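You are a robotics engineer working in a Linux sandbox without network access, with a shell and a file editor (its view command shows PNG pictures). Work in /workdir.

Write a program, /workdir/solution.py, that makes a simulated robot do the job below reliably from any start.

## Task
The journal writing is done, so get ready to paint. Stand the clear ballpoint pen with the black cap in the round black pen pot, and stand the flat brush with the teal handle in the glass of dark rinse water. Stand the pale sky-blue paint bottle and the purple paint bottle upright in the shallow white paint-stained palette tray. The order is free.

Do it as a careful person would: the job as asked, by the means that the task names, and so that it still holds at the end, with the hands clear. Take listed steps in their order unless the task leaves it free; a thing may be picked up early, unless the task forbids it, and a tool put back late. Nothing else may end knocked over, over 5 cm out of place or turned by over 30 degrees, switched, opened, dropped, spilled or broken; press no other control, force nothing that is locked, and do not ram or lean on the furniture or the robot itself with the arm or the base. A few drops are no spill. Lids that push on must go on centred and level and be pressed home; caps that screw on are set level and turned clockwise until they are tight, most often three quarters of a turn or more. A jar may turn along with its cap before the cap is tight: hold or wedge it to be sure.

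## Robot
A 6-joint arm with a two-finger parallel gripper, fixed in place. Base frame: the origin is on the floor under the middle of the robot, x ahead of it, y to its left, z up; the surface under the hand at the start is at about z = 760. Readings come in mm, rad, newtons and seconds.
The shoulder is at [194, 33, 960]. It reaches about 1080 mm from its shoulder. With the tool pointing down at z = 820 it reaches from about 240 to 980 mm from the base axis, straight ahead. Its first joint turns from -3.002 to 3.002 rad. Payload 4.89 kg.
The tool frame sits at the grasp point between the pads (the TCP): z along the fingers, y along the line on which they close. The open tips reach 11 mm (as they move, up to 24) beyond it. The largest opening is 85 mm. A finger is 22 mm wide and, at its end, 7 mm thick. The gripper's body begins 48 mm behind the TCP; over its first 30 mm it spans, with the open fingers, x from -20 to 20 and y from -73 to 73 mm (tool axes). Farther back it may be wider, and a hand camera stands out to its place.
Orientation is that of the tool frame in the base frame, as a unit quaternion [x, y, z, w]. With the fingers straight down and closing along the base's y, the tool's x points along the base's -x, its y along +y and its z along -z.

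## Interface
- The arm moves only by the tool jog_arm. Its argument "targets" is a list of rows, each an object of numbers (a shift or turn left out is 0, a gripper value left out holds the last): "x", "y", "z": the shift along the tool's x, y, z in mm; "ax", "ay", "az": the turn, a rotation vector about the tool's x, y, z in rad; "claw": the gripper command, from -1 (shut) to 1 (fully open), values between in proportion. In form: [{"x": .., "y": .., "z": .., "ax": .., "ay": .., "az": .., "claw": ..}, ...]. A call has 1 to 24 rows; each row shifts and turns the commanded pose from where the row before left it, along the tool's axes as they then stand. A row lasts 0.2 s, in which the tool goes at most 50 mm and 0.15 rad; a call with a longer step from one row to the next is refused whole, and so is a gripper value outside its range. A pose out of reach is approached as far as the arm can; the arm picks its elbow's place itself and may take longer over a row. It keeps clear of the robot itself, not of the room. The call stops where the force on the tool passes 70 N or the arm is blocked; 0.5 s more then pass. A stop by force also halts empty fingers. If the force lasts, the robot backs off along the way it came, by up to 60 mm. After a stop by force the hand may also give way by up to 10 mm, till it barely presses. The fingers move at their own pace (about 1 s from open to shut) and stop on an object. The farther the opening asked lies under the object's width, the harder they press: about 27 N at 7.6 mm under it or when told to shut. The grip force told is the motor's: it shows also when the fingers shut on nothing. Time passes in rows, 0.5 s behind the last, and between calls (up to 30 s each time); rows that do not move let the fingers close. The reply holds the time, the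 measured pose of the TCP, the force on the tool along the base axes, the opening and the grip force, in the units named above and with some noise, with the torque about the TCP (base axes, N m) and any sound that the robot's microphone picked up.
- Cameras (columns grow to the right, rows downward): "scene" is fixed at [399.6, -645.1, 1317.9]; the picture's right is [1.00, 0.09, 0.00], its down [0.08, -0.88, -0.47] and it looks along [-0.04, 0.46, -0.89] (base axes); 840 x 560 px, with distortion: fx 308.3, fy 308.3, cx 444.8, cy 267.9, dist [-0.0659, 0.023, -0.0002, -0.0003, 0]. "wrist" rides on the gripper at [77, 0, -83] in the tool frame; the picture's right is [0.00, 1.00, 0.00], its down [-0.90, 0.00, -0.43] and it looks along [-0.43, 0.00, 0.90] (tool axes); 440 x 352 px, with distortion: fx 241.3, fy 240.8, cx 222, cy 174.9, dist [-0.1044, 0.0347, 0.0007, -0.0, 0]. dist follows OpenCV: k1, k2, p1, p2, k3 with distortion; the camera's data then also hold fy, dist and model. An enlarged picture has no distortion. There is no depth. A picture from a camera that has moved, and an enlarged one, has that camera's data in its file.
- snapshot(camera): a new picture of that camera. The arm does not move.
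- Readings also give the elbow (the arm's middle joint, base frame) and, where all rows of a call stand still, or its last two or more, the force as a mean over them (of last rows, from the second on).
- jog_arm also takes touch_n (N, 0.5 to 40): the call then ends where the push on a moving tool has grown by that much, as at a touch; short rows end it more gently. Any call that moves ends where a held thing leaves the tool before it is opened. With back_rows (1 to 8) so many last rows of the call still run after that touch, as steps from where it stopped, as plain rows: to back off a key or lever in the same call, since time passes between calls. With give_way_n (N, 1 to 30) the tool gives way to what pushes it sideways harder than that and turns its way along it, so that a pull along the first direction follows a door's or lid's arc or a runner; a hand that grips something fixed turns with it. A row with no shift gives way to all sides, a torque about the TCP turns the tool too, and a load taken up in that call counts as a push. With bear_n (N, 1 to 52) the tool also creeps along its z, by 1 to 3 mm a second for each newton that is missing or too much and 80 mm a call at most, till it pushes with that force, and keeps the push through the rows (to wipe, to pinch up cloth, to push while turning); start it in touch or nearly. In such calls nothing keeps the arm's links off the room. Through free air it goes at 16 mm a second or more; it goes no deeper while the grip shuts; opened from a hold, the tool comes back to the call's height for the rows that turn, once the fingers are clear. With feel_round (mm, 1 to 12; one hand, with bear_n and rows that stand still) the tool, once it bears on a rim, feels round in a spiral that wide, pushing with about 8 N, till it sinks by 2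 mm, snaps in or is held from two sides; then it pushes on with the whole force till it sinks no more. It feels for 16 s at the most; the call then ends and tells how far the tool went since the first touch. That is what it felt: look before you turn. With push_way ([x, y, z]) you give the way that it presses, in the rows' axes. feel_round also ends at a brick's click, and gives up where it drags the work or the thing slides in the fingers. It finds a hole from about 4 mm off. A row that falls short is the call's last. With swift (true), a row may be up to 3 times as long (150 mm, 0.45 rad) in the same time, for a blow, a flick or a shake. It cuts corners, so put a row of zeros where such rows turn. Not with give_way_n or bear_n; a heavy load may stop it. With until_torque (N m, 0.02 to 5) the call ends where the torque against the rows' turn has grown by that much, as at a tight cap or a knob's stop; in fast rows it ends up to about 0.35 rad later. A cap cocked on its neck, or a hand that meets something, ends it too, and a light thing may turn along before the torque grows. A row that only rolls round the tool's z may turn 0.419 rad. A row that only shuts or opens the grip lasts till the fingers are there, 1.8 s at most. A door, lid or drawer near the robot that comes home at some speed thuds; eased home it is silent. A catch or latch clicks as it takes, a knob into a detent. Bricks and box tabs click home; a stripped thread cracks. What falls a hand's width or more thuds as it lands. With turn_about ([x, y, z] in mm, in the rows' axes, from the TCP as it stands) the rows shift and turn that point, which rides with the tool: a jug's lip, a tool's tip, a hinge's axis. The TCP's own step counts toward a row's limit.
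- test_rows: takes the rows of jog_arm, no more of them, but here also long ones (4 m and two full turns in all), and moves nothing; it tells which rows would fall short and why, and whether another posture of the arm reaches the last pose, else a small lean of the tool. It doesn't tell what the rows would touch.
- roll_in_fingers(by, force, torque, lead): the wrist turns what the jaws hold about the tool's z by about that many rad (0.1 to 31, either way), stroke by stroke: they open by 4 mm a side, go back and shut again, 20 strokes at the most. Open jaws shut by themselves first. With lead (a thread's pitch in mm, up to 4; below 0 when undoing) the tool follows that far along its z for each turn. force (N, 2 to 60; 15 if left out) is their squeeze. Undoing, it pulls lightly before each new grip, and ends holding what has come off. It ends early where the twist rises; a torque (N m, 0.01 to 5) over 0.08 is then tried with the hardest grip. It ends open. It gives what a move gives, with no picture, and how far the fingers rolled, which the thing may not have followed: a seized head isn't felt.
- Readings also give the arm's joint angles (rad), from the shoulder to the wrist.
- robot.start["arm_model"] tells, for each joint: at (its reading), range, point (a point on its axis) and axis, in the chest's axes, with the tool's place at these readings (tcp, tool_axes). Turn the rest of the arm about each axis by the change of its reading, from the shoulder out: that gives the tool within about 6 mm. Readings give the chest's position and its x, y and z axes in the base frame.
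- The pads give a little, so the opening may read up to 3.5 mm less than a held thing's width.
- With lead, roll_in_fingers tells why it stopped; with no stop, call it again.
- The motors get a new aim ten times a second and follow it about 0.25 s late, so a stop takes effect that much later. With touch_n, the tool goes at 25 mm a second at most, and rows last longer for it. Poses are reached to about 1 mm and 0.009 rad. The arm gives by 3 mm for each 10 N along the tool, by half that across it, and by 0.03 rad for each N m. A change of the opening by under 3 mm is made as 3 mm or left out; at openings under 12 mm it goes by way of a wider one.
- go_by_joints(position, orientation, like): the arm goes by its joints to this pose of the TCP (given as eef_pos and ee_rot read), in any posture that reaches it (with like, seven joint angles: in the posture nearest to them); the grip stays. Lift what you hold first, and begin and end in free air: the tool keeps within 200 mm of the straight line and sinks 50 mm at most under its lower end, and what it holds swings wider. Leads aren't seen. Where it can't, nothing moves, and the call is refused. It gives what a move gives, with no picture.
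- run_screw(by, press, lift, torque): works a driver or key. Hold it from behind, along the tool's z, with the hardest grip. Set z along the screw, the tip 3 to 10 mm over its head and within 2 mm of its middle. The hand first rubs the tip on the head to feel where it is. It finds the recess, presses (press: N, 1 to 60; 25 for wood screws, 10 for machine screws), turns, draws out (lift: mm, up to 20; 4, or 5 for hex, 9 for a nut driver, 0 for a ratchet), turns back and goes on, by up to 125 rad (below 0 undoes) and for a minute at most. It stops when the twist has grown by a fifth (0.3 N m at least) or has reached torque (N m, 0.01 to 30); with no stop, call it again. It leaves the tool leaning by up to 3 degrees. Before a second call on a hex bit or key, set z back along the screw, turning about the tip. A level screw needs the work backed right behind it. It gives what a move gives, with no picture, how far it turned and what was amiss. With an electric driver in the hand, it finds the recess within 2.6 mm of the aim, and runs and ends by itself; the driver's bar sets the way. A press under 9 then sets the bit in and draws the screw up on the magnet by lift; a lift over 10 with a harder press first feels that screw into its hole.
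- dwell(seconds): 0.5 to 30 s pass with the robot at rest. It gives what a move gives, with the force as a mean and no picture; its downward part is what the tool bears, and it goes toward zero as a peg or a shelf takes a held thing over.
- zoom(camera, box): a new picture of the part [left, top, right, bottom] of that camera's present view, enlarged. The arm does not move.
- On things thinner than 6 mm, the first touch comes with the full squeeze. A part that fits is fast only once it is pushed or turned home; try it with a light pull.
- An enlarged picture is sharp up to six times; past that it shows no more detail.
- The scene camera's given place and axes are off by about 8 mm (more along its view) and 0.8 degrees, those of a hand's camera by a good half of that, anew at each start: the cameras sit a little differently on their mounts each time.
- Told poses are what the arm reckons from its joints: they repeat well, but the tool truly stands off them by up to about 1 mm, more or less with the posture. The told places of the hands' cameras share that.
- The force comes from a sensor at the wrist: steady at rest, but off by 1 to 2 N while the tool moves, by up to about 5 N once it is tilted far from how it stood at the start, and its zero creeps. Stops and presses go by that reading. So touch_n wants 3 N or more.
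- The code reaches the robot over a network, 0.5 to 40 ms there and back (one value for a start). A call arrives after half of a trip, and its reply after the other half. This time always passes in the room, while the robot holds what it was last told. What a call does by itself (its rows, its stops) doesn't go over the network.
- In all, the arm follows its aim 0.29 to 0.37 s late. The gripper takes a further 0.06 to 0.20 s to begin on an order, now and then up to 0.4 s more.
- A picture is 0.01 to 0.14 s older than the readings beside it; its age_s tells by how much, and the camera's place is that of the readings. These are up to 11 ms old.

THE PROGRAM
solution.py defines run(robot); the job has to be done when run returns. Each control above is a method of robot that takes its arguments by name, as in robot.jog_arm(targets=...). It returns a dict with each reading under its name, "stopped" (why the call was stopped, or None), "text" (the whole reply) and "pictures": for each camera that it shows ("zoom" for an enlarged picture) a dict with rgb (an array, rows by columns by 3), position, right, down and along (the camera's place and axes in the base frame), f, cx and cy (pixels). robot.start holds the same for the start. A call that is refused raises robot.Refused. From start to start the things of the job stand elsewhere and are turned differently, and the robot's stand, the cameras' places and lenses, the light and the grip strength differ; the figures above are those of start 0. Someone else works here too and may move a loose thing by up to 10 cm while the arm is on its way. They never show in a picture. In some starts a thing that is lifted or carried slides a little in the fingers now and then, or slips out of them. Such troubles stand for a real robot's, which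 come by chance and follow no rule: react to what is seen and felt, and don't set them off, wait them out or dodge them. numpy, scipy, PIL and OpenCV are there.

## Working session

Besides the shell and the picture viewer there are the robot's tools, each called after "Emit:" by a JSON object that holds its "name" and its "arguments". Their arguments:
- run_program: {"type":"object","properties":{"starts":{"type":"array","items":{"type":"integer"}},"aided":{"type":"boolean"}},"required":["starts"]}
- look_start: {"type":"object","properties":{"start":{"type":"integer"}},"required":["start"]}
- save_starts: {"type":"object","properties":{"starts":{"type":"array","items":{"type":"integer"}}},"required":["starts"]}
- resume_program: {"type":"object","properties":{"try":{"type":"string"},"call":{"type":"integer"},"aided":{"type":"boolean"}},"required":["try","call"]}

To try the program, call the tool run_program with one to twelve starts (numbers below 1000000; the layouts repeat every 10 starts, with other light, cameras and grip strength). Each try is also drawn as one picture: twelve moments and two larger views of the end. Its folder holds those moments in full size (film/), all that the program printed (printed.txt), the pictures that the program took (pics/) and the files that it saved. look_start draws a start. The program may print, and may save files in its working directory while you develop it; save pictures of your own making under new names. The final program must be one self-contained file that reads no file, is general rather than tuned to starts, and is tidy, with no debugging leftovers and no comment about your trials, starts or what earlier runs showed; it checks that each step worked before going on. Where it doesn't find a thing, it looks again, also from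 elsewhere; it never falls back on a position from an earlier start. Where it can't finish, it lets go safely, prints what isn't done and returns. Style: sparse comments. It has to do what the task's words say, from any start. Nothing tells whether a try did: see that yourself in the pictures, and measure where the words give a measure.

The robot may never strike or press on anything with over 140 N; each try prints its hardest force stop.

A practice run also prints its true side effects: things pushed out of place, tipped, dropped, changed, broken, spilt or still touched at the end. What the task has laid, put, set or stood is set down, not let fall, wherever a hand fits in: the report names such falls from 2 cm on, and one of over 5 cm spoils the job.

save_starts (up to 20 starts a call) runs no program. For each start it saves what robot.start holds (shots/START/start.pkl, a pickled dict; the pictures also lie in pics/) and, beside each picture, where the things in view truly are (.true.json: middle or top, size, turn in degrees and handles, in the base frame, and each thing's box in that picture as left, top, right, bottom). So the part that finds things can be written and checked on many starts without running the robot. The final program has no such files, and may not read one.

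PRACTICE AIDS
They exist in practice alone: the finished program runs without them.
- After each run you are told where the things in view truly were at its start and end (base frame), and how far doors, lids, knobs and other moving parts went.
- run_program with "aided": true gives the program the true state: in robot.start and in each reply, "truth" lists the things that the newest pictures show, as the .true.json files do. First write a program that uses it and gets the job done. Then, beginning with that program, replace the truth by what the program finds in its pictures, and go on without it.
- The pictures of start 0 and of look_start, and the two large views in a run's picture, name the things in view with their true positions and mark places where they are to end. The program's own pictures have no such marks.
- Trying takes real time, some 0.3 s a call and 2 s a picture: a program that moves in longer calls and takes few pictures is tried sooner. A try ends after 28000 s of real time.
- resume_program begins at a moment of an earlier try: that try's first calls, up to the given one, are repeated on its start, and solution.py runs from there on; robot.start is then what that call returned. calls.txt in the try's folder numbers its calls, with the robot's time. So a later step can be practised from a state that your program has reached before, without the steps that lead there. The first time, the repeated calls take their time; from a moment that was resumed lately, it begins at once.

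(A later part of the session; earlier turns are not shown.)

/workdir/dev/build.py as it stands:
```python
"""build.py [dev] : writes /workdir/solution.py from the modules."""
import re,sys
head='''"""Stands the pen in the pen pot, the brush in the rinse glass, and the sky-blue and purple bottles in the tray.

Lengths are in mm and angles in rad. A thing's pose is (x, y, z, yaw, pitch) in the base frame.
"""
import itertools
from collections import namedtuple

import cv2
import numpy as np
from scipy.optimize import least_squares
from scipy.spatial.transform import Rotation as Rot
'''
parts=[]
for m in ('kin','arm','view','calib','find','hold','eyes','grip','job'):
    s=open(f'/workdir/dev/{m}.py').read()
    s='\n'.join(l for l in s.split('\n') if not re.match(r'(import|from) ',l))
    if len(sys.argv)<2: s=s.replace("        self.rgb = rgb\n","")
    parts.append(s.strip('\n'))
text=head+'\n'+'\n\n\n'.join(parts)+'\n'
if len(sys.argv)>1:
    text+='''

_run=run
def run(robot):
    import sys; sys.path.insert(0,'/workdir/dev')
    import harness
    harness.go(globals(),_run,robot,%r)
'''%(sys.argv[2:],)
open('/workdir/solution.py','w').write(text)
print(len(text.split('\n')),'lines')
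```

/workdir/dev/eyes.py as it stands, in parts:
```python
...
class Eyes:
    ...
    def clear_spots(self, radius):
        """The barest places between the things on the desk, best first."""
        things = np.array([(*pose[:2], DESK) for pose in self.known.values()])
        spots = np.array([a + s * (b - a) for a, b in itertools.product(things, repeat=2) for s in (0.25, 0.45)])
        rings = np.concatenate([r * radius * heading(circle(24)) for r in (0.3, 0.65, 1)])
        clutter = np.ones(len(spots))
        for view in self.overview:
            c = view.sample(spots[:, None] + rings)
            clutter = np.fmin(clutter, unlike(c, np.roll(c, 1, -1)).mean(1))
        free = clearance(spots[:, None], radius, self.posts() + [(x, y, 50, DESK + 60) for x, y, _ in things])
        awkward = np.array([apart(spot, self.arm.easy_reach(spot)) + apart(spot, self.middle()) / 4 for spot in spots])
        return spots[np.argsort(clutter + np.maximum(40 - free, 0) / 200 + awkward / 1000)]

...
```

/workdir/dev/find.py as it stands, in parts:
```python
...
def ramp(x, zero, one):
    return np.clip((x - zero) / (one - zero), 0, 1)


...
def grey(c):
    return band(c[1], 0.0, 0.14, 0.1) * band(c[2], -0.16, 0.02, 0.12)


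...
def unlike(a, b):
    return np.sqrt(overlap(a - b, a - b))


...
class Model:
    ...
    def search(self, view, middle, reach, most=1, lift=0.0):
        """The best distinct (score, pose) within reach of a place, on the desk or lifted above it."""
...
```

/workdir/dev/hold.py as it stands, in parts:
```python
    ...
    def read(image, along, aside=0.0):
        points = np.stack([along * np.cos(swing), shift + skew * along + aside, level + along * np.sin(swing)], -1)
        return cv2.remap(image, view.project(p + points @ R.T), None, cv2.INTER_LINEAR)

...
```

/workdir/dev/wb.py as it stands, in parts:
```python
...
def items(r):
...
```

View /tmp/m.png

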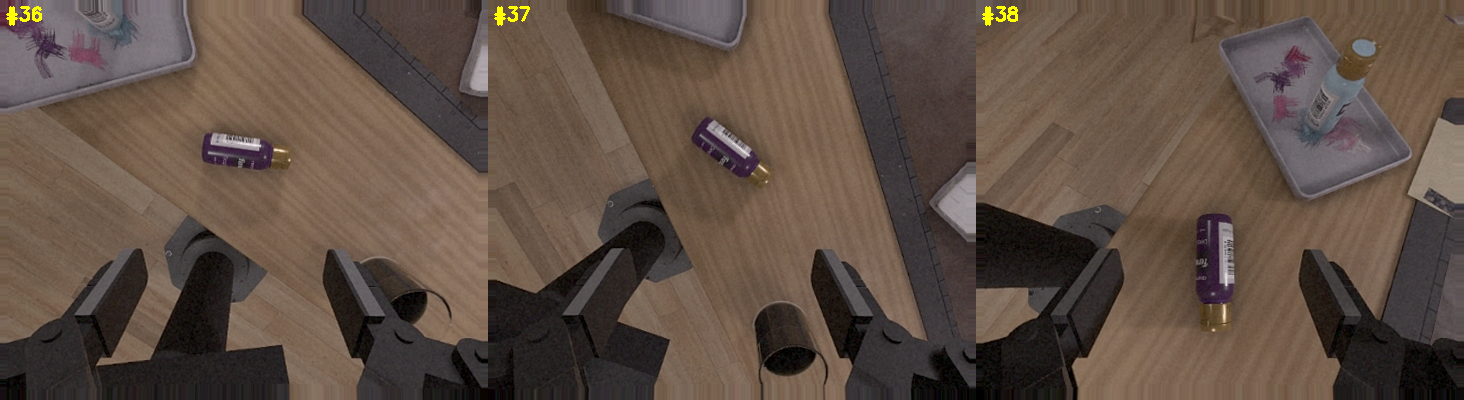

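```bash
cd /workdir/dev; python - <<'E'
s=open('eyes.py').read()
s=s.replace("""            clutter = np.fmin(clutter, unlike(c, np.roll(c, 1, -1)).mean(1))
""","""            paper = grey(c) * ramp(c[0], 4.4, 4.8)
            clutter = np.fmin(clutter, (unlike(c, np.roll(c, 1, -1)) + paper / 2).mean(1))
""")
open('eyes.py','w').write(s)
E
grep -n -A9 'grasp purple' ../runs/036_start314/log.txt | cut -c1-210 | head -70; grep -h -A5 ' grasp ' ../runs/037_*/log.txt | python -c "
import sys,re
L=sys.stdin.read().split('--\n'); import numpy as np
R={}
for b in L:
    l=b.split('\n'); n=l[0].split()[1]; F=[(float(re.search(r' w=([\d.]+)',x)[1]),eval(re.search(r'F=(\[.*?\])',x)[1])[2]) for x in l[1:] if ' F=' in x]
    for a,c in zip(F,F[1:]):
        if c[0]<a[0]-8: R.setdefault(n,[]).append(round(c[1]-a[1],1)); break
for n,v in R.items(): print(n,sorted(v))
"
```

```text
71:   grasp purple final False open 46 cost 7.8 there [ 935.1 -490.1  798. ] end [47.  0. -7.]
72-      t=337.1 p=[936.1, -490.0, 811.7] a=[-32.0, 33.0, -26.0] w=46.2 g=0.1 F=[2.0, 2.0, -0.1]  
73-      t=340.4 p=[935.8, -490.5, 797.3] a=[-32.0, 33.0, -26.0] w=46.2 g=0.0 F=[1.7, 3.0, 1.3] stopped in row 14: TOUCH 
74-      t=342.5 p=[935.6, -490.3, 799.0] a=[-32.0, 33.0, -26.0] w=34.0 g=37.6 F=[2.3, 2.9, 2.2]  
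75-      t=343.9 p=[935.5, -489.9, 857.3] a=[-32.0, 33.0, -26.0] w=34.0 g=37.6 F=[1.5, 2.7, -1.4]  
76-   pick (purple) -> False
77->> set_aside ()
78-      t=350.4 p=[908.1, -473.8, 939.1] a=[-29.0, 33.0, -24.0] w=0.0 g=26.7 F=[1.9, 2.3, 0.6] stopped in row 5: the held thing left the tool 
79-  !! set_aside () Dropped('purple')
80-PRINT the purple slipped out of the fingers; looking for it
--
103:   grasp purple final False open 46 cost 7.4 there [ 914.3 -468.1  798. ] end [38. -0. -1.]
104-      t=382.1 p=[914.4, -468.7, 811.6] a=[-44.0, 33.0, -26.0] w=46.2 g=0.0 F=[1.2, 2.7, -0.2]  
105-      t=385.4 p=[914.2, -468.4, 797.1] a=[-44.0, 33.0, -26.0] w=45.9 g=0.1 F=[0.8, 1.5, 0.9] stopped in row 14: TOUCH 
106-      t=387.5 p=[914.2, -468.2, 798.8] a=[-44.0, 33.0, -26.0] w=34.0 g=37.6 F=[1.5, 1.6, 2.8]  
107-      t=388.9 p=[914.1, -468.2, 857.6] a=[-44.0, 33.0, -26.0] w=34.0 g=37.4 F=[1.3, 2.4, -1.4]  
108-   pick (purple) -> False
109->> set_aside ()
110-      t=397.9 p=[886.0, -450.8, 928.0] a=[-46.0, 33.0, -24.0] w=0.0 g=24.8 F=[1.2, 1.9, -0.5] stopped in row 5: the held thing left the tool 
111-  !! set_aside () Dropped('purple')
112-PRINT the purple slipped out of the fingers; looking for it
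--
135:   grasp purple final False open 55 cost 5.8 there [ 875.  -445.3  787.6] end [-32.  -0.  -5.]
136-      t=420.2 p=[875.3, -445.0, 801.6] a=[121.0, -22.0, 0.0] w=55.1 g=0.0 F=[1.0, 2.3, -0.3]  
137-      t=423.5 p=[875.0, -444.9, 785.9] a=[121.0, -22.0, 0.0] w=55.1 g=0.1 F=[0.9, 2.0, 0.9] stopped in row 14: TOUCH 
138-      t=425.8 p=[874.8, -445.0, 789.1] a=[121.0, -22.0, 0.0] w=34.7 g=38.2 F=[0.5, 1.1, 1.0]  
139-      t=427.2 p=[874.4, -444.8, 847.9] a=[121.0, -22.0, 0.0] w=34.7 g=37.8 F=[1.5, 1.8, -1.4]  
140-   pick (purple) -> False
141->> set_aside ()
142-      t=438.3 p=[471.3, -182.5, 897.5] a=[75.0, -22.0, 0.0] w=34.7 g=37.4 F=[-0.3, 0.9, -1.2]  
143-      t=441.9 p=[471.6, -182.4, 822.7] a=[75.0, -22.0, 0.0] w=34.7 g=38.4 F=[-0.3, 1.1, -1.5]  
144-      t=445.9 p=[471.8, -182.0, 786.0] a=[75.0, -22.0, 0.0] w=34.3 g=37.4 F=[-0.5, 0.7, 0.2] stopped in row 18: TOUCH 
--
172:   grasp purple final True open 55 cost 0.8 there [ 461.  -212.6  786.2] end [40.  0. 48.]
173-      t=480.4 p=[461.7, -211.6, 800.3] a=[-104.0, -45.0, 0.0] w=55.1 g=0.0 F=[0.5, -0.5, 1.9]  
174-      t=484.1 p=[461.7, -211.6, 782.1] a=[-105.0, -45.0, 0.0] w=55.1 g=0.0 F=[0.5, -0.7, 2.8] stopped in row 16: TOUCH 
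175-      t=486.4 p=[461.6, -211.5, 784.3] a=[-105.0, -45.0, 0.0] w=34.7 g=37.4 F=[0.0, -0.5, 1.9]  
176-      t=487.8 p=[461.6, -212.2, 844.6] a=[-105.0, -45.0, 0.0] w=34.7 g=0.2 F=[0.3, -0.5, 2.5]  
177-   pick (purple) -> True
178-      t=488.4 p=[461.3, -212.0, 852.5] a=[-105.0, -45.0, 0.0] w=0.0 g=28.1 F=[0.5, -0.5, 1.8] stopped in row 1: the held thing left the tool 
179-  !! examine (tray [626.1, -31.5, 777.0, 275.9, 0.0]) Dropped('purple')
180-  !! locate (tray) Dropped('purple')
181-PRINT the purple slipped out of the fingers; looking for it
--
208:   grasp purple final True open 55 cost 0.8 there [ 456.6 -209.5  786.2] end [40. -0. 48.]
209-      t=523.8 p=[455.9, -209.6, 801.2] a=[-101.0, -45.0, 0.0] w=55.1 g=0.0 F=[0.0, -0.7, 1.8]  
210-      t=527.5 p=[455.9, -209.4, 782.4] a=[-101.0, -45.0, -0.0] w=55.1 g=0.0 F=[0.2, -1.1, 3.0] stopped in row 16: TOUCH 
211-      t=529.8 p=[456.1, -209.7, 784.3] a=[-101.0, -45.0, -0.0] w=34.7 g=38.5 F=[-0.5, -1.1, 1.8]  
212-      t=531.2 p=[455.8, -209.4, 844.2] a=[-101.0, -45.0, -0.0] w=34.7 g=37.3 F=[-0.5, 0.0, 1.0]  
213-   pick (purple) -> True
214-      t=534.3 p=[591.5, -125.9, 966.4] a=[-53.0, -14.0, 0.0] w=34.7 g=37.7 F=[-1.6, 0.1, -1.1]  
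215-      #47 real 400s 
216-   examine (tray [626.3, -32.3, 777.0, 96.0, 0.0]) -> (0.85 [626.9, -27.1, 777.0, 96.7, 0.0] _)
217-   locate (tray) -> ([626.9, -27.1, 777.0, 96.7, 0.0] _)
blue [-0.2, 0.3, 0.3, 0.3, 0.3, 0.4, 0.6, 0.6, 0.6, 0.8]
purple [-0.3, 0.0, 0.1, 0.2, 0.3, 0.3, 0.3, 0.4, 0.5, 2.6]
brush [-0.9, -0.8, -0.8, -0.7, -0.7, -0.6, -0.5, -0.4, -0.4, -0.3, -0.3, -0.3]
pen [-1.1, -1.1, -1.1, -0.9, -0.9, -0.9, -0.8, -0.8, -0.8, -0.8, -0.7, -0.7, -0.7, -0.6, -0.6, -0.6, -0.6, -0.5, -0.4, -0.4, -0.4, -0.4, -0.4, -0.3, -0.3, -0.3, -0.3, -0.2, -0.1]
```

```bash
cd /workdir/dev; python build.py dev p_drop 0.7 1
```

```text
1326 lines
```

Emit:
{"name": "run_program", "arguments": {"starts": [320,331,332,333,334,335,336,337], "aided": true}}

```text
start 320: the program ran to its end; ended at 477 s after 333 calls; force stops 0; side effects: none; picture: runs/038_start320/film.png
truly, at the start (base frame, mm): ballpoint pen middle [363.0, -661.0, 768.0], turned -175.0 degrees; pen pot middle [161.0, -467.0, 809.0], turned -179.0 degrees; flat brush middle [14.0, -586.0, 765.0], turned 49.0 degrees; rinse glass middle [424.0, -341.0, 800.0], turned 29.0 degrees; paint bottle middle [867.0, -438.0, 807.0], turned 37.0 degrees; palette tray top [606.0, -57.0, 764.0], turned -112.0 degrees; paint bottle middle [869.0, -473.0, 807.0], turned -73.0 degrees; pen cap middle [295.0, -669.0, 769.0], turned -175.0 degrees
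truly, at the end (base frame, mm): ballpoint pen middle [157.0, -472.0, 823.0], turned 72.0 degrees; pen pot middle [160.0, -468.0, 809.0], turned -179.0 degrees; flat brush middle [419.0, -373.0, 844.0], turned 85.0 degrees; rinse glass middle [424.0, -341.0, 800.0], turned 29.0 degrees; paint bottle middle [620.0, -22.0, 808.0], turned 60.0 degrees; paint bottle middle [593.0, -91.0, 808.0], turned 55.0 degrees; pen cap middle [128.0, -499.0, 879.0], turned 72.0 degrees; paint towel middle [333.0, -798.0, 774.0], its own corners [[364.0, -690.0, 766.0], [353.0, -693.0, 772.0], [343.0, -685.0, 776.0], [368.0, -695.0, 783.0]], 27% lying open; kraft art board middle [125.0, -839.0, 761.0], turned -42.0 degrees
truly, parts that move: journal front pages turns from 0 (shut) to 183 (open) degrees: 180.8 at the start, 180.8 to 180.8 on the way, 180.8 at the end; blue paint flip lid turns from 0 (shut) to 150 (open) degrees: -0 at the start, -0 to 0.1 on the way, -0 at the end; pink clip jaw turns from 0 (shut) to 34 (open) degrees: 11.9 at the start, 11.9 to 11.9 on the way, 11.9 at the end; pink paint flip lid turns from 0 (shut) to 150 (open) degrees: -0 at the start, -0 to -0 on the way, -0 at the end; purple paint flip lid turns from 0 (shut) to 150 (open) degrees: -0 at the start, -0 to -0 on the way, -0 at the end; written journal page turns from 0 (shut) to 181 (open) degrees: -0 at the start, -0 to -0 on the way, -0 at the end; blank journal page turns from 0 (shut) to 181 (open) degrees: -0 at the start, -0 to -0 on the way, -0 at the end
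the brush slipped out of the fingers; looking for it
the pen slipped out of the fingers; looking for it
Done: the pen, the brush and both bottles are in their places.

start 331: the program ran to its end; ended at 431 s after 307 calls; force stops 0; side effects: none; picture: runs/038_start331/film.png
truly, at the start (base frame, mm): ballpoint pen middle [327.0, -697.0, 768.0], turned -175.0 degrees; pen pot middle [45.0, -702.0, 809.0], turned -79.0 degrees; flat brush middle [148.0, -469.0, 765.0], turned -25.0 degrees; rinse glass middle [385.0, -358.0, 800.0], turned -10.0 degrees; paint bottle middle [832.0, -474.0, 807.0], turned 37.0 degrees; palette tray top [574.0, -59.0, 764.0], turned 139.0 degrees; paint bottle middle [833.0, -508.0, 807.0], turned -73.0 degrees; palette tray middle [574.0, -59.0, 769.0], turned 139.0 degrees
truly, at the end (base frame, mm): ballpoint pen middle [40.0, -698.0, 822.0], turned 151.0 degrees; pen pot middle [45.0, -702.0, 809.0], turned -79.0 degrees; flat brush middle [376.0, -389.0, 845.0], turned 78.0 degrees; rinse glass middle [385.0, -358.0, 800.0], turned -10.0 degrees; paint bottle middle [604.0, -86.0, 808.0], turned 66.0 degrees; palette tray top [574.0, -59.0, 764.0], turned 139.0 degrees; paint bottle middle [544.0, -34.0, 808.0], turned -35.0 degrees; pen cap middle [3.0, -683.0, 878.0], turned 151.0 degrees; kraft art board middle [90.0, -875.0, 761.0], turned -42.0 degrees; paint towel middle [297.0, -834.0, 774.0], its own corners [[329.0, -726.0, 766.0], [318.0, -728.0, 772.0], [307.0, -720.0, 776.0], [332.0, -731.0, 783.0]], 27% lying open; wooden stamp middle [-11.0, -1008.0, 773.0], turned -138.0 degrees; wooden stamp middle [42.0, -1061.0, 773.0], turned -131.0 degrees
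truly, parts that move: blue paint flip lid turns from 0 (shut) to 150 (open) degrees: -0 at the start, -0 to 0.2 on the way, -0 at the end; pink paint flip lid turns from 0 (shut) to 150 (open) degrees: -0 at the start, -0 to -0 on the way, -0 at the end; pink clip jaw turns from 0 (shut) to 34 (open) degrees: 11.9 at the start, 11.9 to 11.9 on the way, 11.9 at the end; purple paint flip lid turns from 0 (shut) to 150 (open) degrees: -0 at the start, -0 to -0 on the way, 0 at the end; journal front pages turns from 0 (shut) to 183 (open) degrees: 180.8 at the start, 180.8 to 180.8 on the way, 180.8 at the end; written journal page turns from 0 (shut) to 181 (open) degrees: -0 at the start, -0 to -0 on the way, -0 at the end; heat tool switch slides from 0 (shut) to 12 (open) mm: 0 at the start, 0 to 0 on the way, 0 at the end; stamp case lid turns from 0 (shut) to 175 (open) degrees: -0 at the start, -0 to -0 on the way, -0 at the end
the brush slipped out of the fingers; looking for it
Done: the pen, the brush and both bottles are in their places.

start 332: the program ran to its end; ended at 402 s after 283 calls; force stops 0; side effects: none; picture: runs/038_start332/film.png
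truly, at the start (base frame, mm): ballpoint pen middle [724.0, -261.0, 768.0], turned -130.0 degrees; pen pot middle [455.0, -536.0, 809.0], turned 73.0 degrees; flat brush middle [494.0, -277.0, 765.0], turned -173.0 degrees; rinse glass middle [417.0, -156.0, 800.0], turned 94.0 degrees; paint bottle middle [923.0, 253.0, 807.0], turned 82.0 degrees; palette tray top [449.0, 186.0, 764.0], turned -106.0 degrees; paint bottle middle [948.0, 230.0, 807.0], turned -28.0 degrees; journal front pages middle [798.0, -20.0, 771.0], turned to 180.8 degrees (shut 0.0, open 183.0); palette tray middle [449.0, 186.0, 769.0], turned -106.0 degrees
truly, at the end (base frame, mm): ballpoint pen middle [449.0, -536.0, 822.0], turned 173.0 degrees; pen pot middle [455.0, -536.0, 809.0], turned 73.0 degrees; flat brush middle [441.0, -135.0, 844.0], turned -136.0 degrees; rinse glass middle [417.0, -156.0, 800.0], turned 94.0 degrees; paint bottle middle [458.0, 222.0, 808.0], turned 160.0 degrees; paint bottle middle [437.0, 151.0, 808.0], turned -150.0 degrees; pen cap middle [409.0, -541.0, 878.0], turned 173.0 degrees; kraft art board middle [682.0, -555.0, 761.0], turned 3.0 degrees; wooden stamp middle [705.0, -720.0, 773.0], turned -93.0 degrees; wooden stamp middle [780.0, -720.0, 773.0], turned -86.0 degrees
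truly, parts that move: journal front pages turns from 0 (shut) to 183 (open) degrees: 180.8 at the start, 180.8 to 180.8 on the way, 180.8 at the end; blue paint flip lid turns from 0 (shut) to 150 (open) degrees: -0 at the start, -0 to 0.2 on the way, -0 at the end; purple paint flip lid turns from 0 (shut) to 150 (open) degrees: -0 at the start, -0 to 0.1 on the way, -0 at the end; pink paint flip lid turns from 0 (shut) to 150 (open) degrees: -0 at the start, -0 to -0 on the way, -0 at the end; pink clip jaw turns from 0 (shut) to 34 (open) degrees: 11.9 at the start, 11.9 to 11.9 on the way, 11.9 at the end; written journal page turns from 0 (shut) to 181 (open) degrees: -0 at the start, -0 to -0 on the way, -0 at the end; stamp case lid turns from 0 (shut) to 175 (open) degrees: -0 at the start, -0 to -0 on the way, -0 at the end; blank journal page turns from 0 (shut) to 181 (open) degrees: -0 at the start, -0 to -0 on the way, -0 at the end
the purple slipped out of the fingers; looking for it
Done: the pen, the brush and both bottles are in their places.

start 333: the program ran to its end; ended at 373 s after 268 calls; force stops 0; side effects: pen was dropped, not set down; picture: runs/038_start333/film.png
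truly, at the start (base frame, mm): ballpoint pen middle [674.0, -311.0, 768.0], turned -130.0 degrees; pen pot middle [538.0, -468.0, 811.0], turned 95.0 degrees; flat brush middle [337.0, -472.0, 765.0], turned 104.0 degrees; rinse glass middle [511.0, -118.0, 800.0], turned 74.0 degrees; paint bottle middle [873.0, 203.0, 807.0], turned 82.0 degrees; palette tray top [382.0, 81.0, 764.0], turned 79.0 degrees; paint bottle middle [899.0, 180.0, 807.0], turned -28.0 degrees; pebble picture offcut middle [600.0, 265.0, 764.0], its own corners [[582.0, 277.0, 764.0], [579.0, 261.0, 764.0], [618.0, 253.0, 763.0], [621.0, 269.0, 764.0]], 100% lying open; night picture middle [655.0, 309.0, 764.0], its own corners [[635.0, 343.0, 764.0], [625.0, 284.0, 764.0], [674.0, 275.0, 764.0], [685.0, 334.0, 764.0]], 100% lying open; cream paper sheet middle [642.0, 312.0, 763.0], its own corners [[571.0, 377.0, 763.0], [564.0, 257.0, 763.0], [713.0, 248.0, 763.0], [721.0, 368.0, 763.0]], 100% lying open; tree picture middle [697.0, 292.0, 765.0], its own corners [[722.0, 361.0, 764.0], [623.0, 285.0, 764.0], [672.0, 222.0, 763.0], [771.0, 298.0, 766.0]], 100% lying open; blue paint flip lid middle [873.0, 203.0, 859.0], turned to -0.0 degrees (shut 0.0, open 150.0); paint bottle cap middle [873.0, 203.0, 848.0], turned 82.0 degrees; lake picture middle [748.0, 296.0, 765.0], its own corners [[755.0, 353.0, 764.0], [692.0, 282.0, 764.0], [740.0, 239.0, 764.0], [804.0, 309.0, 764.0]], 100% lying open; grey paper scrap middle [753.0, 295.0, 764.0], its own corners [[721.0, 346.0, 764.0], [715.0, 247.0, 764.0], [785.0, 243.0, 764.0], [791.0, 342.0, 764.0]], 100% lying open; purple paint flip lid middle [899.0, 180.0, 859.0], turned to -0.0 degrees (shut 0.0, open 150.0)
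truly, at the end (base frame, mm): ballpoint pen middle [531.0, -472.0, 824.0], turned 177.0 degrees; pen pot middle [538.0, -468.0, 811.0], turned 95.0 degrees; flat brush middle [525.0, -90.0, 845.0], turned -118.0 degrees; rinse glass middle [511.0, -118.0, 800.0], turned 74.0 degrees; paint bottle middle [389.0, 118.0, 808.0], turned 59.0 degrees; palette tray top [382.0, 81.0, 764.0], turned 79.0 degrees; paint bottle middle [375.0, 44.0, 808.0], turned -76.0 degrees; pen cap middle [489.0, -470.0, 878.0], turned 177.0 degrees; kraft art board middle [632.0, -605.0, 761.0], turned 3.0 degrees; paint towel middle [750.0, -429.0, 774.0], its own corners [[695.0, -331.0, 766.0], [690.0, -340.0, 772.0], [677.0, -342.0, 776.0], [702.0, -332.0, 783.0]], 27% lying open
truly, parts that move: blue paint flip lid turns from 0 (shut) to 150 (open) degrees: -0 at the start, -0 to 0.9 on the way, -0 at the end; purple paint flip lid turns from 0 (shut) to 150 (open) degrees: -0 at the start, -0 to 0.4 on the way, 0 at the end; journal front pages turns from 0 (shut) to 183 (open) degrees: 180.8 at the start, 180.8 to 180.8 on the way, 180.8 at the end; pink clip jaw turns from 0 (shut) to 34 (open) degrees: 11.9 at the start, 11.9 to 11.9 on the way, 11.9 at the end; pink paint flip lid turns from 0 (shut) to 150 (open) degrees: -0 at the start, -0 to -0 on the way, -0 at the end; written journal page turns from 0 (shut) to 181 (open) degrees: -0 at the start, -0 to -0 on the way, -0 at the end; blank journal page turns from 0 (shut) to 181 (open) degrees: -0 at the start, -0 to -0 on the way, -0 at the end
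the pen slipped out of the fingers; looking for it
Done: the pen, the brush and both bottles are in their places.

start 334: the program ran to its end; ended at 561 s after 400 calls; force stops 0; side effects: none; picture: runs/038_start334/film.png
truly, at the start (base frame, mm): ballpoint pen middle [363.0, -661.0, 768.0], turned -175.0 degrees; pen pot middle [87.0, -699.0, 809.0], turned 104.0 degrees; flat brush middle [81.0, -558.0, 765.0], turned 49.0 degrees; rinse glass middle [270.0, -349.0, 800.0], turned 21.0 degrees; paint bottle middle [867.0, -438.0, 807.0], turned 37.0 degrees; palette tray top [625.0, -34.0, 764.0], turned -84.0 degrees; paint bottle middle [869.0, -473.0, 807.0], turned -73.0 degrees; palette tray middle [625.0, -34.0, 769.0], turned -84.0 degrees; pebble picture offcut middle [718.0, -202.0, 764.0], its own corners [[713.0, -180.0, 764.0], [700.0, -189.0, 764.0], [723.0, -223.0, 763.0], [736.0, -214.0, 764.0]], 100% lying open; cream paper sheet middle [781.0, -198.0, 763.0], its own corners [[776.0, -102.0, 763.0], [687.0, -181.0, 763.0], [786.0, -293.0, 763.0], [876.0, -214.0, 763.0]], 100% lying open; night picture middle [788.0, -209.0, 764.0], its own corners [[798.0, -171.0, 764.0], [749.0, -205.0, 764.0], [777.0, -246.0, 764.0], [827.0, -212.0, 764.0]], 100% lying open
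truly, at the end (base frame, mm): ballpoint pen middle [83.0, -695.0, 823.0], turned 129.0 degrees; pen pot middle [87.0, -699.0, 809.0], turned 104.0 degrees; flat brush middle [296.0, -331.0, 845.0], turned -147.0 degrees; rinse glass middle [270.0, -349.0, 800.0], turned 21.0 degrees; paint bottle middle [630.0, -70.0, 808.0], turned 83.0 degrees; palette tray top [625.0, -33.0, 764.0], turned -84.0 degrees; paint bottle middle [612.0, 1.0, 808.0], turned -36.0 degrees; pen cap middle [46.0, -680.0, 878.0], turned 129.0 degrees; kraft art board middle [125.0, -839.0, 761.0], turned -42.0 degrees; paint towel middle [333.0, -798.0, 774.0], its own corners [[364.0, -690.0, 766.0], [353.0, -693.0, 772.0], [343.0, -685.0, 776.0], [368.0, -695.0, 783.0]], 27% lying open; wooden stamp middle [25.0, -972.0, 773.0], turned -138.0 degrees; wooden stamp middle [78.0, -1025.0, 773.0], turned -131.0 degrees; wooden stamp middle [11.0, -1057.0, 773.0], turned -129.0 degrees; heat tool middle [265.0, -1043.0, 784.0], turned 163.0 degrees
truly, parts that move: journal front pages turns from 0 (shut) to 183 (open) degrees: 180.8 at the start, 180.8 to 180.8 on the way, 180.8 at the end; blue paint flip lid turns from 0 (shut) to 150 (open) degrees: -0 at the start, -0 to 0.2 on the way, -0 at the end; pink clip jaw turns from 0 (shut) to 34 (open) degrees: 11.9 at the start, 11.9 to 11.9 on the way, 11.9 at the end; pink paint flip lid turns from 0 (shut) to 150 (open) degrees: -0 at the start, -0 to -0 on the way, -0 at the end; purple paint flip lid turns from 0 (shut) to 150 (open) degrees: -0 at the start, -0 to -0 on the way, -0 at the end; written journal page turns from 0 (shut) to 181 (open) degrees: -0 at the start, -0 to -0 on the way, -0 at the end; stamp case lid turns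 from 0 (shut) to 175 (open) degrees: -0 at the start, -0 to -0 on the way, -0 at the end; blank journal page turns from 0 (shut) to 181 (open) degrees: -0 at the start, -0 to -0 on the way, -0 at the end
the purple slipped out of the fingers; looking for it
the pen slipped out of the fingers; looking for it
the blue slipped out of the fingers; looking for it
Done: the pen, the brush and both bottles are in their places.

start 335: the program ran to its end; ended at 515 s after 366 calls; force stops 0; side effects: none; picture: runs/038_start335/film.png
truly, at the start (base frame, mm): ballpoint pen middle [674.0, -211.0, 768.0], turned -130.0 degrees; pen pot middle [368.0, -457.0, 809.0], turned 174.0 degrees; flat brush middle [391.0, -219.0, 765.0], turned -127.0 degrees; rinse glass middle [490.0, 86.0, 800.0], turned -87.0 degrees; paint bottle middle [873.0, 303.0, 807.0], turned 82.0 degrees; palette tray top [434.0, 318.0, 764.0], turned -82.0 degrees; paint bottle middle [899.0, 280.0, 807.0], turned -28.0 degrees; kraft art board middle [632.0, -505.0, 761.0], turned 3.0 degrees; pen cap middle [631.0, -265.0, 769.0], turned -130.0 degrees; paint towel middle [750.0, -329.0, 774.0], its own corners [[695.0, -231.0, 766.0], [690.0, -240.0, 772.0], [677.0, -242.0, 776.0], [702.0, -232.0, 783.0]], 27% lying open; wooden stamp middle [655.0, -670.0, 773.0], turned -93.0 degrees
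truly, at the end (base frame, mm): ballpoint pen middle [362.0, -455.0, 822.0], turned 161.0 degrees; pen pot middle [368.0, -457.0, 809.0], turned 174.0 degrees; flat brush middle [492.0, 118.0, 845.0], turned -98.0 degrees; rinse glass middle [490.0, 86.0, 800.0], turned -87.0 degrees; paint bottle middle [428.0, 357.0, 808.0], turned 138.0 degrees; palette tray top [434.0, 318.0, 764.0], turned -82.0 degrees; paint bottle middle [440.0, 281.0, 808.0], turned 37.0 degrees; pen cap middle [322.0, -452.0, 877.0], turned 161.0 degrees; kraft art board middle [632.0, -505.0, 761.0], turned 3.0 degrees; wooden stamp middle [655.0, -670.0, 773.0], turned -93.0 degrees
truly, parts that move: journal front pages turns from 0 (shut) to 183 (open) degrees: 180.8 at the start, 180.8 to 180.8 on the way, 180.8 at the end; written journal page turns from 0 (shut) to 181 (open) degrees: -0 at the start, -0 to -0 on the way, -0 at the end; blue paint flip lid turns from 0 (shut) to 150 (open) degrees: -0 at the start, -0 to 0.4 on the way, -0 at the end; pink paint flip lid turns from 0 (shut) to 150 (open) degrees: -0 at the start, -0 to -0 on the way, -0 at the end; purple paint flip lid turns from 0 (shut) to 150 (open) degrees: -0 at the start, -0 to 0.2 on the way, -0 at the end; pink clip jaw turns from 0 (shut) to 34 (open) degrees: 11.9 at the start, 11.9 to 11.9 on the way, 11.9 at the end; stamp case lid turns from 0 (shut) to 175 (open) degrees: -0 at the start, -0 to -0 on the way, -0 at the end; heat tool switch slides from 0 (shut) to 12 (open) mm: 0 at the start, 0 to 0 on the way, 0 at the end
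the purple slipped out of the fingers; looking for it
the purple slipped out of the fingers; looking for it
the pen slipped out of the fingers; looking for it
Done: the pen, the brush and both bottles are in their places.

start 336: the program ran to its end; ended at 518 s after 372 calls; force stops 0; side effects: none; picture: runs/038_start336/film.png
truly, at the start (base frame, mm): ballpoint pen middle [674.0, -261.0, 768.0], turned -130.0 degrees; pen pot middle [439.0, -506.0, 809.0], turned 111.0 degrees; flat brush middle [559.0, -395.0, 765.0], turned 92.0 degrees; rinse glass middle [540.0, -70.0, 800.0], turned 61.0 degrees; paint bottle middle [873.0, 253.0, 807.0], turned 82.0 degrees; palette tray top [382.0, -22.0, 764.0], turned -86.0 degrees; paint bottle middle [899.0, 230.0, 807.0], turned -28.0 degrees; palette tray middle [382.0, -22.0, 769.0], turned -86.0 degrees; pen cap middle [631.0, -315.0, 769.0], turned -130.0 degrees
truly, at the end (base frame, mm): ballpoint pen middle [433.0, -505.0, 823.0], turned -154.0 degrees; pen pot middle [439.0, -506.0, 809.0], turned 111.0 degrees; flat brush middle [523.0, -98.0, 845.0], turned 52.0 degrees; rinse glass middle [540.0, -70.0, 800.0], turned 61.0 degrees; paint bottle middle [387.0, -61.0, 808.0], turned -11.0 degrees; paint bottle middle [380.0, 15.0, 808.0], turned 149.0 degrees; pen cap middle [394.0, -509.0, 879.0], turned -154.0 degrees; kraft art board middle [632.0, -555.0, 761.0], turned 3.0 degrees; wooden stamp middle [655.0, -720.0, 773.0], turned -93.0 degrees; paint towel middle [750.0, -379.0, 774.0], its own corners [[695.0, -281.0, 766.0], [690.0, -290.0, 772.0], [677.0, -292.0, 776.0], [702.0, -282.0, 783.0]], 27% lying open; wooden stamp middle [730.0, -720.0, 773.0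], turned -86.0 degrees
truly, parts that move: journal front pages turns from 0 (shut) to 183 (open) degrees: 180.8 at the start, 180.8 to 180.8 on the way, 180.8 at the end; blue paint flip lid turns from 0 (shut) to 150 (open) degrees: -0 at the start, -0 to 0.6 on the way, -0 at the end; purple paint flip lid turns from 0 (shut) to 150 (open) degrees: -0 at the start, -0 to 0.1 on the way, -0 at the end; pink paint flip lid turns from 0 (shut) to 150 (open) degrees: -0 at the start, -0 to -0 on the way, -0 at the end; pink clip jaw turns from 0 (shut) to 34 (open) degrees: 11.9 at the start, 11.9 to 11.9 on the way, 11.9 at the end; written journal page turns from 0 (shut) to 181 (open) degrees: -0 at the start, -0 to -0 on the way, -0 at the end; stamp case lid turns from 0 (shut) to 175 (open) degrees: -0 at the start, -0 to -0 on the way, -0 at the end; heat tool switch slides from 0 (shut) to 12 (open) mm: 0 at the start, 0 to 0 on the way, 0 at the end
the purple slipped out of the fingers; looking for it
the brush slipped out of the fingers; looking for it
Done: the pen, the brush and both bottles are in their places.

start 337: the program ran to its end; ended at 505 s after 388 calls; force stops 0; side effects: pen was dropped, not set down; picture: runs/038_start337/film.png
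truly, at the start (base frame, mm): ballpoint pen middle [624.0, -261.0, 768.0], turned -130.0 degrees; pen pot middle [384.0, -568.0, 809.0], turned -1.0 degrees; flat brush middle [298.0, -370.0, 765.0], turned -75.0 degrees; rinse glass middle [348.0, -79.0, 800.0], turned 60.0 degrees; paint bottle middle [823.0, 253.0, 807.0], turned 82.0 degrees; palette tray top [386.0, 229.0, 764.0], turned -82.0 degrees; paint bottle middle [849.0, 230.0, 807.0], turned -28.0 degrees; blue paint flip lid middle [823.0, 253.0, 859.0], turned to -0.0 degrees (shut 0.0, open 150.0); pebble picture offcut middle [550.0, 315.0, 764.0], its own corners [[532.0, 327.0, 764.0], [529.0, 311.0, 764.0], [568.0, 303.0, 763.0], [571.0, 319.0, 764.0]], 100% lying open; palette tray middle [386.0, 229.0, 769.0], turned -82.0 degrees; paint bottle cap middle [823.0, 253.0, 848.0], turned 82.0 degrees; purple paint flip lid middle [849.0, 230.0, 859.0], turned to -0.0 degrees (shut 0.0, open 150.0)
truly, at the end (base frame, mm): ballpoint pen middle [379.0, -566.0, 822.0], turned 144.0 degrees; pen pot middle [384.0, -568.0, 809.0], turned -1.0 degrees; paint bottle middle [386.0, 197.0, 808.0], turned 35.0 degrees; paint bottle middle [377.0, 264.0, 808.0], turned 28.0 degrees; pen cap middle [339.0, -563.0, 878.0], turned 144.0 degrees; kraft art board middle [582.0, -555.0, 761.0], turned 3.0 degrees; wooden stamp middle [605.0, -720.0, 773.0], turned -93.0 degrees; wooden stamp middle [680.0, -720.0, 773.0], turned -86.0 degrees; wooden stamp middle [655.0, -790.0, 773.0], turned -84.0 degrees; paint towel middle [700.0, -379.0, 774.0], its own corners [[645.0, -281.0, 766.0], [640.0, -290.0, 772.0], [627.0, -292.0, 776.0], [652.0, -282.0, 783.0]], 27% lying open
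truly, parts that move: blue paint flip lid turns from 0 (shut) to 150 (open) degrees: -0 at the start, -0 to 0.3 on the way, -0 at the end; purple paint flip lid turns from 0 (shut) to 150 (open) degrees: -0 at the start, -0 to -0 on the way, -0 at the end; journal front pages turns from 0 (shut) to 183 (open) degrees: 180.8 at the start, 180.8 to 180.8 on the way, 180.8 at the end; written journal page turns from 0 (shut) to 181 (open) degrees: -0 at the start, -0 to -0 on the way, -0 at the end; pink clip jaw turns from 0 (shut) to 34 (open) degrees: 11.9 at the start, 11.9 to 11.9 on the way, 11.9 at the end; pink paint flip lid turns from 0 (shut) to 150 (open) degrees: -0 at the start, -0 to -0 on the way, -0 at the end; stamp case lid turns from 0 (shut) to 175 (open) degrees: -0 at the start, -0 to -0 on the way, -0 at the end; heat tool switch slides from 0 (shut) to 12 (open) mm: 0 at the start, 0 to 0 on the way, 0 at the end
the purple slipped out of the fingers; looking for it
the brush slipped out of the fingers; looking for it
the pen slipped out of the fingers; looking for it
Done: the pen, the brush and both bottles are in their places.
```

```bash
cd /workdir/runs; for r in 038_start333 038_start337; do echo == $r; sed -n '/FORCED DROP pen/,$p' $r/log.txt | head -42 | cut -c1-190; done; grep -l set_anew */log.txt
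```

```text
== 038_start333
FORCED DROP pen [ 487. -481. 1037.]
      t=296.2 p=[486.6, -482.1, 1037.2] a=[-165.0, 59.0, 0.0] w=0.0 g=30.6 F=[1.0, -3.3, 0.6]  
  !! stand_stick (pen [536.7, -467.6, 857.0, 0.0, 90.0] False) Dropped('pen')
PRINT the pen slipped out of the fingers; looking for it
>> is_home (pen)
      t=299.1 p=[482.1, -475.5, 972.1] a=[-172.0, -14.0, 0.0] w=84.8 g=0.1 F=[1.1, -0.7, 0.6]  
      #50 real 301s 
   examine (pot [536.7, -467.6, 857.0, 0.0, 90.0]) -> (0.80 [534.6, -467.1, 857.0, 0.0, 90.0] _)
   locate (pot) -> ([534.6, -467.1, 857.0, 0.0, 90.0] _)
   leaning 0.91 with last 0.11
      t=302.9 p=[534.9, -464.3, 996.8] a=[-97.0, 10.0, 0.0] w=84.8 g=0.0 F=[-0.2, -1.6, -1.0]  
      #51 real 304s 
   leaning 0.92 with last 0.81
   is_home (pen) -> True
>> set_anew (pen)
      t=306.8 p=[485.8, -474.8, 967.6] a=[180.0, -0.0, 0.0] w=84.8 g=0.1 F=[0.5, -0.5, 0.1]  
      t=308.2 p=[485.8, -474.8, 967.6] a=[180.0, -0.0, 0.0] w=50.0 g=0.1 F=[0.5, -0.7, 0.1]  
      t=311.8 p=[486.1, -475.0, 892.5] a=[180.0, -0.0, 0.0] w=50.0 g=0.1 F=[0.6, -0.4, 0.3]  
      t=313.4 p=[486.1, -475.0, 892.5] a=[180.0, -0.0, 0.0] w=12.8 g=37.8 F=[0.6, -0.2, 0.4]  
      t=314.8 p=[485.3, -474.3, 923.8] a=[180.0, -0.0, 0.0] w=12.8 g=37.9 F=[0.1, -0.5, -0.3]  
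      t=320.0 p=[485.6, -474.6, 891.9] a=[180.0, 0.0, -0.0] w=12.8 g=37.8 F=[1.0, -0.3, 1.0] stopped in row 24: TOUCH 
      t=321.2 p=[485.6, -474.6, 891.9] a=[180.0, 0.0, -0.0] w=49.6 g=0.0 F=[1.0, -0.4, 0.2]  
      t=322.6 p=[485.5, -474.4, 957.4] a=[180.0, 0.0, -0.0] w=49.6 g=0.1 F=[0.3, -0.5, -0.1]  
   set_anew (pen) -> None
>> is_home (pen)
      t=323.8 p=[480.5, -459.5, 973.4] a=[172.0, -14.0, 0.0] w=85.3 g=0.0 F=[1.0, -1.2, 0.6]  
      #52 real 321s 
   examine (pot [534.6, -467.1, 857.0, 0.0, 90.0]) -> (0.82 [534.8, -467.9, 857.0, 0.0, 90.0] _)
   locate (pot) -> ([534.8, -467.9, 857.0, 0.0, 90.0] _)
   leaning 0.91 with last 0.54
      t=333.0 p=[534.2, -470.8, 995.6] a=[82.0, 10.0, 0.0] w=85.3 g=0.0 F=[0.6, -0.2, 1.2]  
      #53 real 328s 
   leaning 0.92 with last 0.89
   is_home (pen) -> True
>> is_home (blue)
      t=337.5 p=[386.2, 134.9, 971.7] a=[83.0, -14.0, 0.0] w=85.3 g=0.1 F=[0.0, -2.0, -0.1]  
      #54 real 331s 
   examine (tray [381.2, 81.2, 777.0, 259.7, 0.0]) -> (0.99 [381.5, 81.3, 777.0, 79.5, 0.0] _)
   locate (tray) -> ([381.5, 81.3, 777.0, 79.5, 0.0] _)
      t=339.9 p=[397.0, 172.7, 971.0] a=[83.0, -14.0, 0.0] w=85.3 g=0.0 F=[0.2, -2.0, -0.6]  
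      #55 real 334s 
   examine (blue [389.4, 118.2, 851.5, 0.0, 90.0]) -> (1.00 [388.1, 118.4, 851.5, 0.0, 90.0] _)
== 038_start337
FORCED DROP pen [ 348. -542. 1092.]
      t=421.5 p=[347.8, -542.2, 1092.4] a=[168.0, 44.0, 0.0] w=0.0 g=23.6 F=[-0.4, -2.3, 0.7]  
  !! stand_stick (pen [386.1, -567.1, 857.0, 0.0, 90.0] False) Dropped('pen')
PRINT the pen slipped out of the fingers; looking for it
>> is_home (pen)
      t=423.8 p=[332.1, -574.5, 971.8] a=[-172.0, -14.0, 0.0] w=85.1 g=0.0 F=[0.9, 0.6, -0.2]  
      #69 real 480s 
   examine (pot [386.1, -567.1, 857.0, 0.0, 90.0]) -> (1.00 [383.8, -568.8, 857.0, 0.0, 90.0] _)
   locate (pot) -> ([383.8, -568.8, 857.0, 0.0, 90.0] _)
   leaning 0.06 with last 0.0
   is_home (pen) -> False
>> pick (pen)
      t=426.1 p=[294.0, -548.9, 972.1] a=[-172.0, -14.0, 0.0] w=85.1 g=0.0 F=[0.7, 0.3, -0.1]  
      #70 real 483s 
   examine (pen [348.2, -541.7, 760.0, 0.0, 0.0]) -> (0.87 [380.5, -516.8, 768.0, 346.9, 0.0] _)
   locate (pen) -> ([380.5, -516.8, 768.0, 346.9, 0.0] _)
      t=430.3 p=[323.2, -503.5, 882.1] a=[171.0, -0.0, 0.0] w=85.1 g=0.1 F=[0.6, -0.3, 0.5]  
      #71 real 488s 
   follow_up pen (0.96 [382.7, -516.8, 768.0, 348.1, 0.0]) ok
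      t=432.7 p=[325.4, -505.2, 881.2] a=[172.0, -0.0, 0.0] w=31.7 g=0.1 F=[0.4, -0.5, 0.0]  
      t=435.9 p=[325.4, -505.0, 818.9] a=[172.0, -0.0, 0.0] w=31.7 g=0.1 F=[0.7, -0.1, 0.5]  
      #72 real 494s 
   follow_up pen (0.95 [384.1, -516.9, 768.0, 348.3, 0.0]) ok
   grasp pen final True open 32 cost 0.2 there [ 325.  -504.7  786.9] end [131.   0.  19.]
      t=438.5 p=[325.3, -503.8, 801.5] a=[172.0, -0.0, 0.0] w=31.7 g=0.1 F=[0.6, -0.5, 0.0]  
      t=441.9 p=[325.3, -504.4, 783.5] a=[172.0, -0.0, -0.0] w=31.7 g=0.0 F=[0.7, -0.4, 0.6] stopped in row 15: TOUCH 
      t=444.0 p=[325.1, -504.6, 784.6] a=[172.0, -0.0, -0.0] w=11.5 g=28.2 F=[0.8, -0.4, 0.1]  
      t=445.4 p=[324.9, -503.9, 844.3] a=[172.0, -0.0, -0.0] w=11.5 g=28.6 F=[0.2, -0.4, -0.5]  
   pick (pen) -> True
      t=448.9 p=[398.9, -456.0, 1091.6] a=[142.0, -14.0, 0.0] w=11.5 g=28.9 F=[1.0, -0.2, -0.1]  
      #73 real 509s 
   examine (pot [382.5, -567.3, 857.0, 0.0, 90.0]) -> (0.73 [385.8, -567.7, 857.0, 0.0, 90.0] _)
   locate (pot) -> ([385.8, -567.7, 857.0, 0.0, 90.0] _)
>> stand_stick (pen [385.8, -567.7, 857.0, 0.0, 90.0] False)
      t=453.3 p=[334.5, -563.4, 1009.3] a=[175.0, 59.0, 0.0] w=11.5 g=28.9 F=[-0.9, -4.0, 1.6]  
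      #74 real 516s 
   hold pen 131 [131.   0.  16.] -2
      t=457.2 p=[335.6, -563.7, 968.7] a=[175.0, 59.0, 0.0] w=11.5 g=28.6 F=[-1.3, -3.7, 0.8]  
      t=460.6 p=[362.7, -565.8, 909.4] a=[175.0, 59.0, 0.0] w=11.5 g=29.2 F=[-0.9, -4.1, 0.9]  
      #75 real 527s 
   hold pen 131 [130.   0.   6.] -6
   rate_again (_ pot _) -> 1.00
022_start230/log.txt
022_start233/log.txt
022_start236/log.txt
022_start239/log.txt
031_start233/log.txt
031_start302/log.txt
031_start304/log.txt
038_start333/log.txt
```

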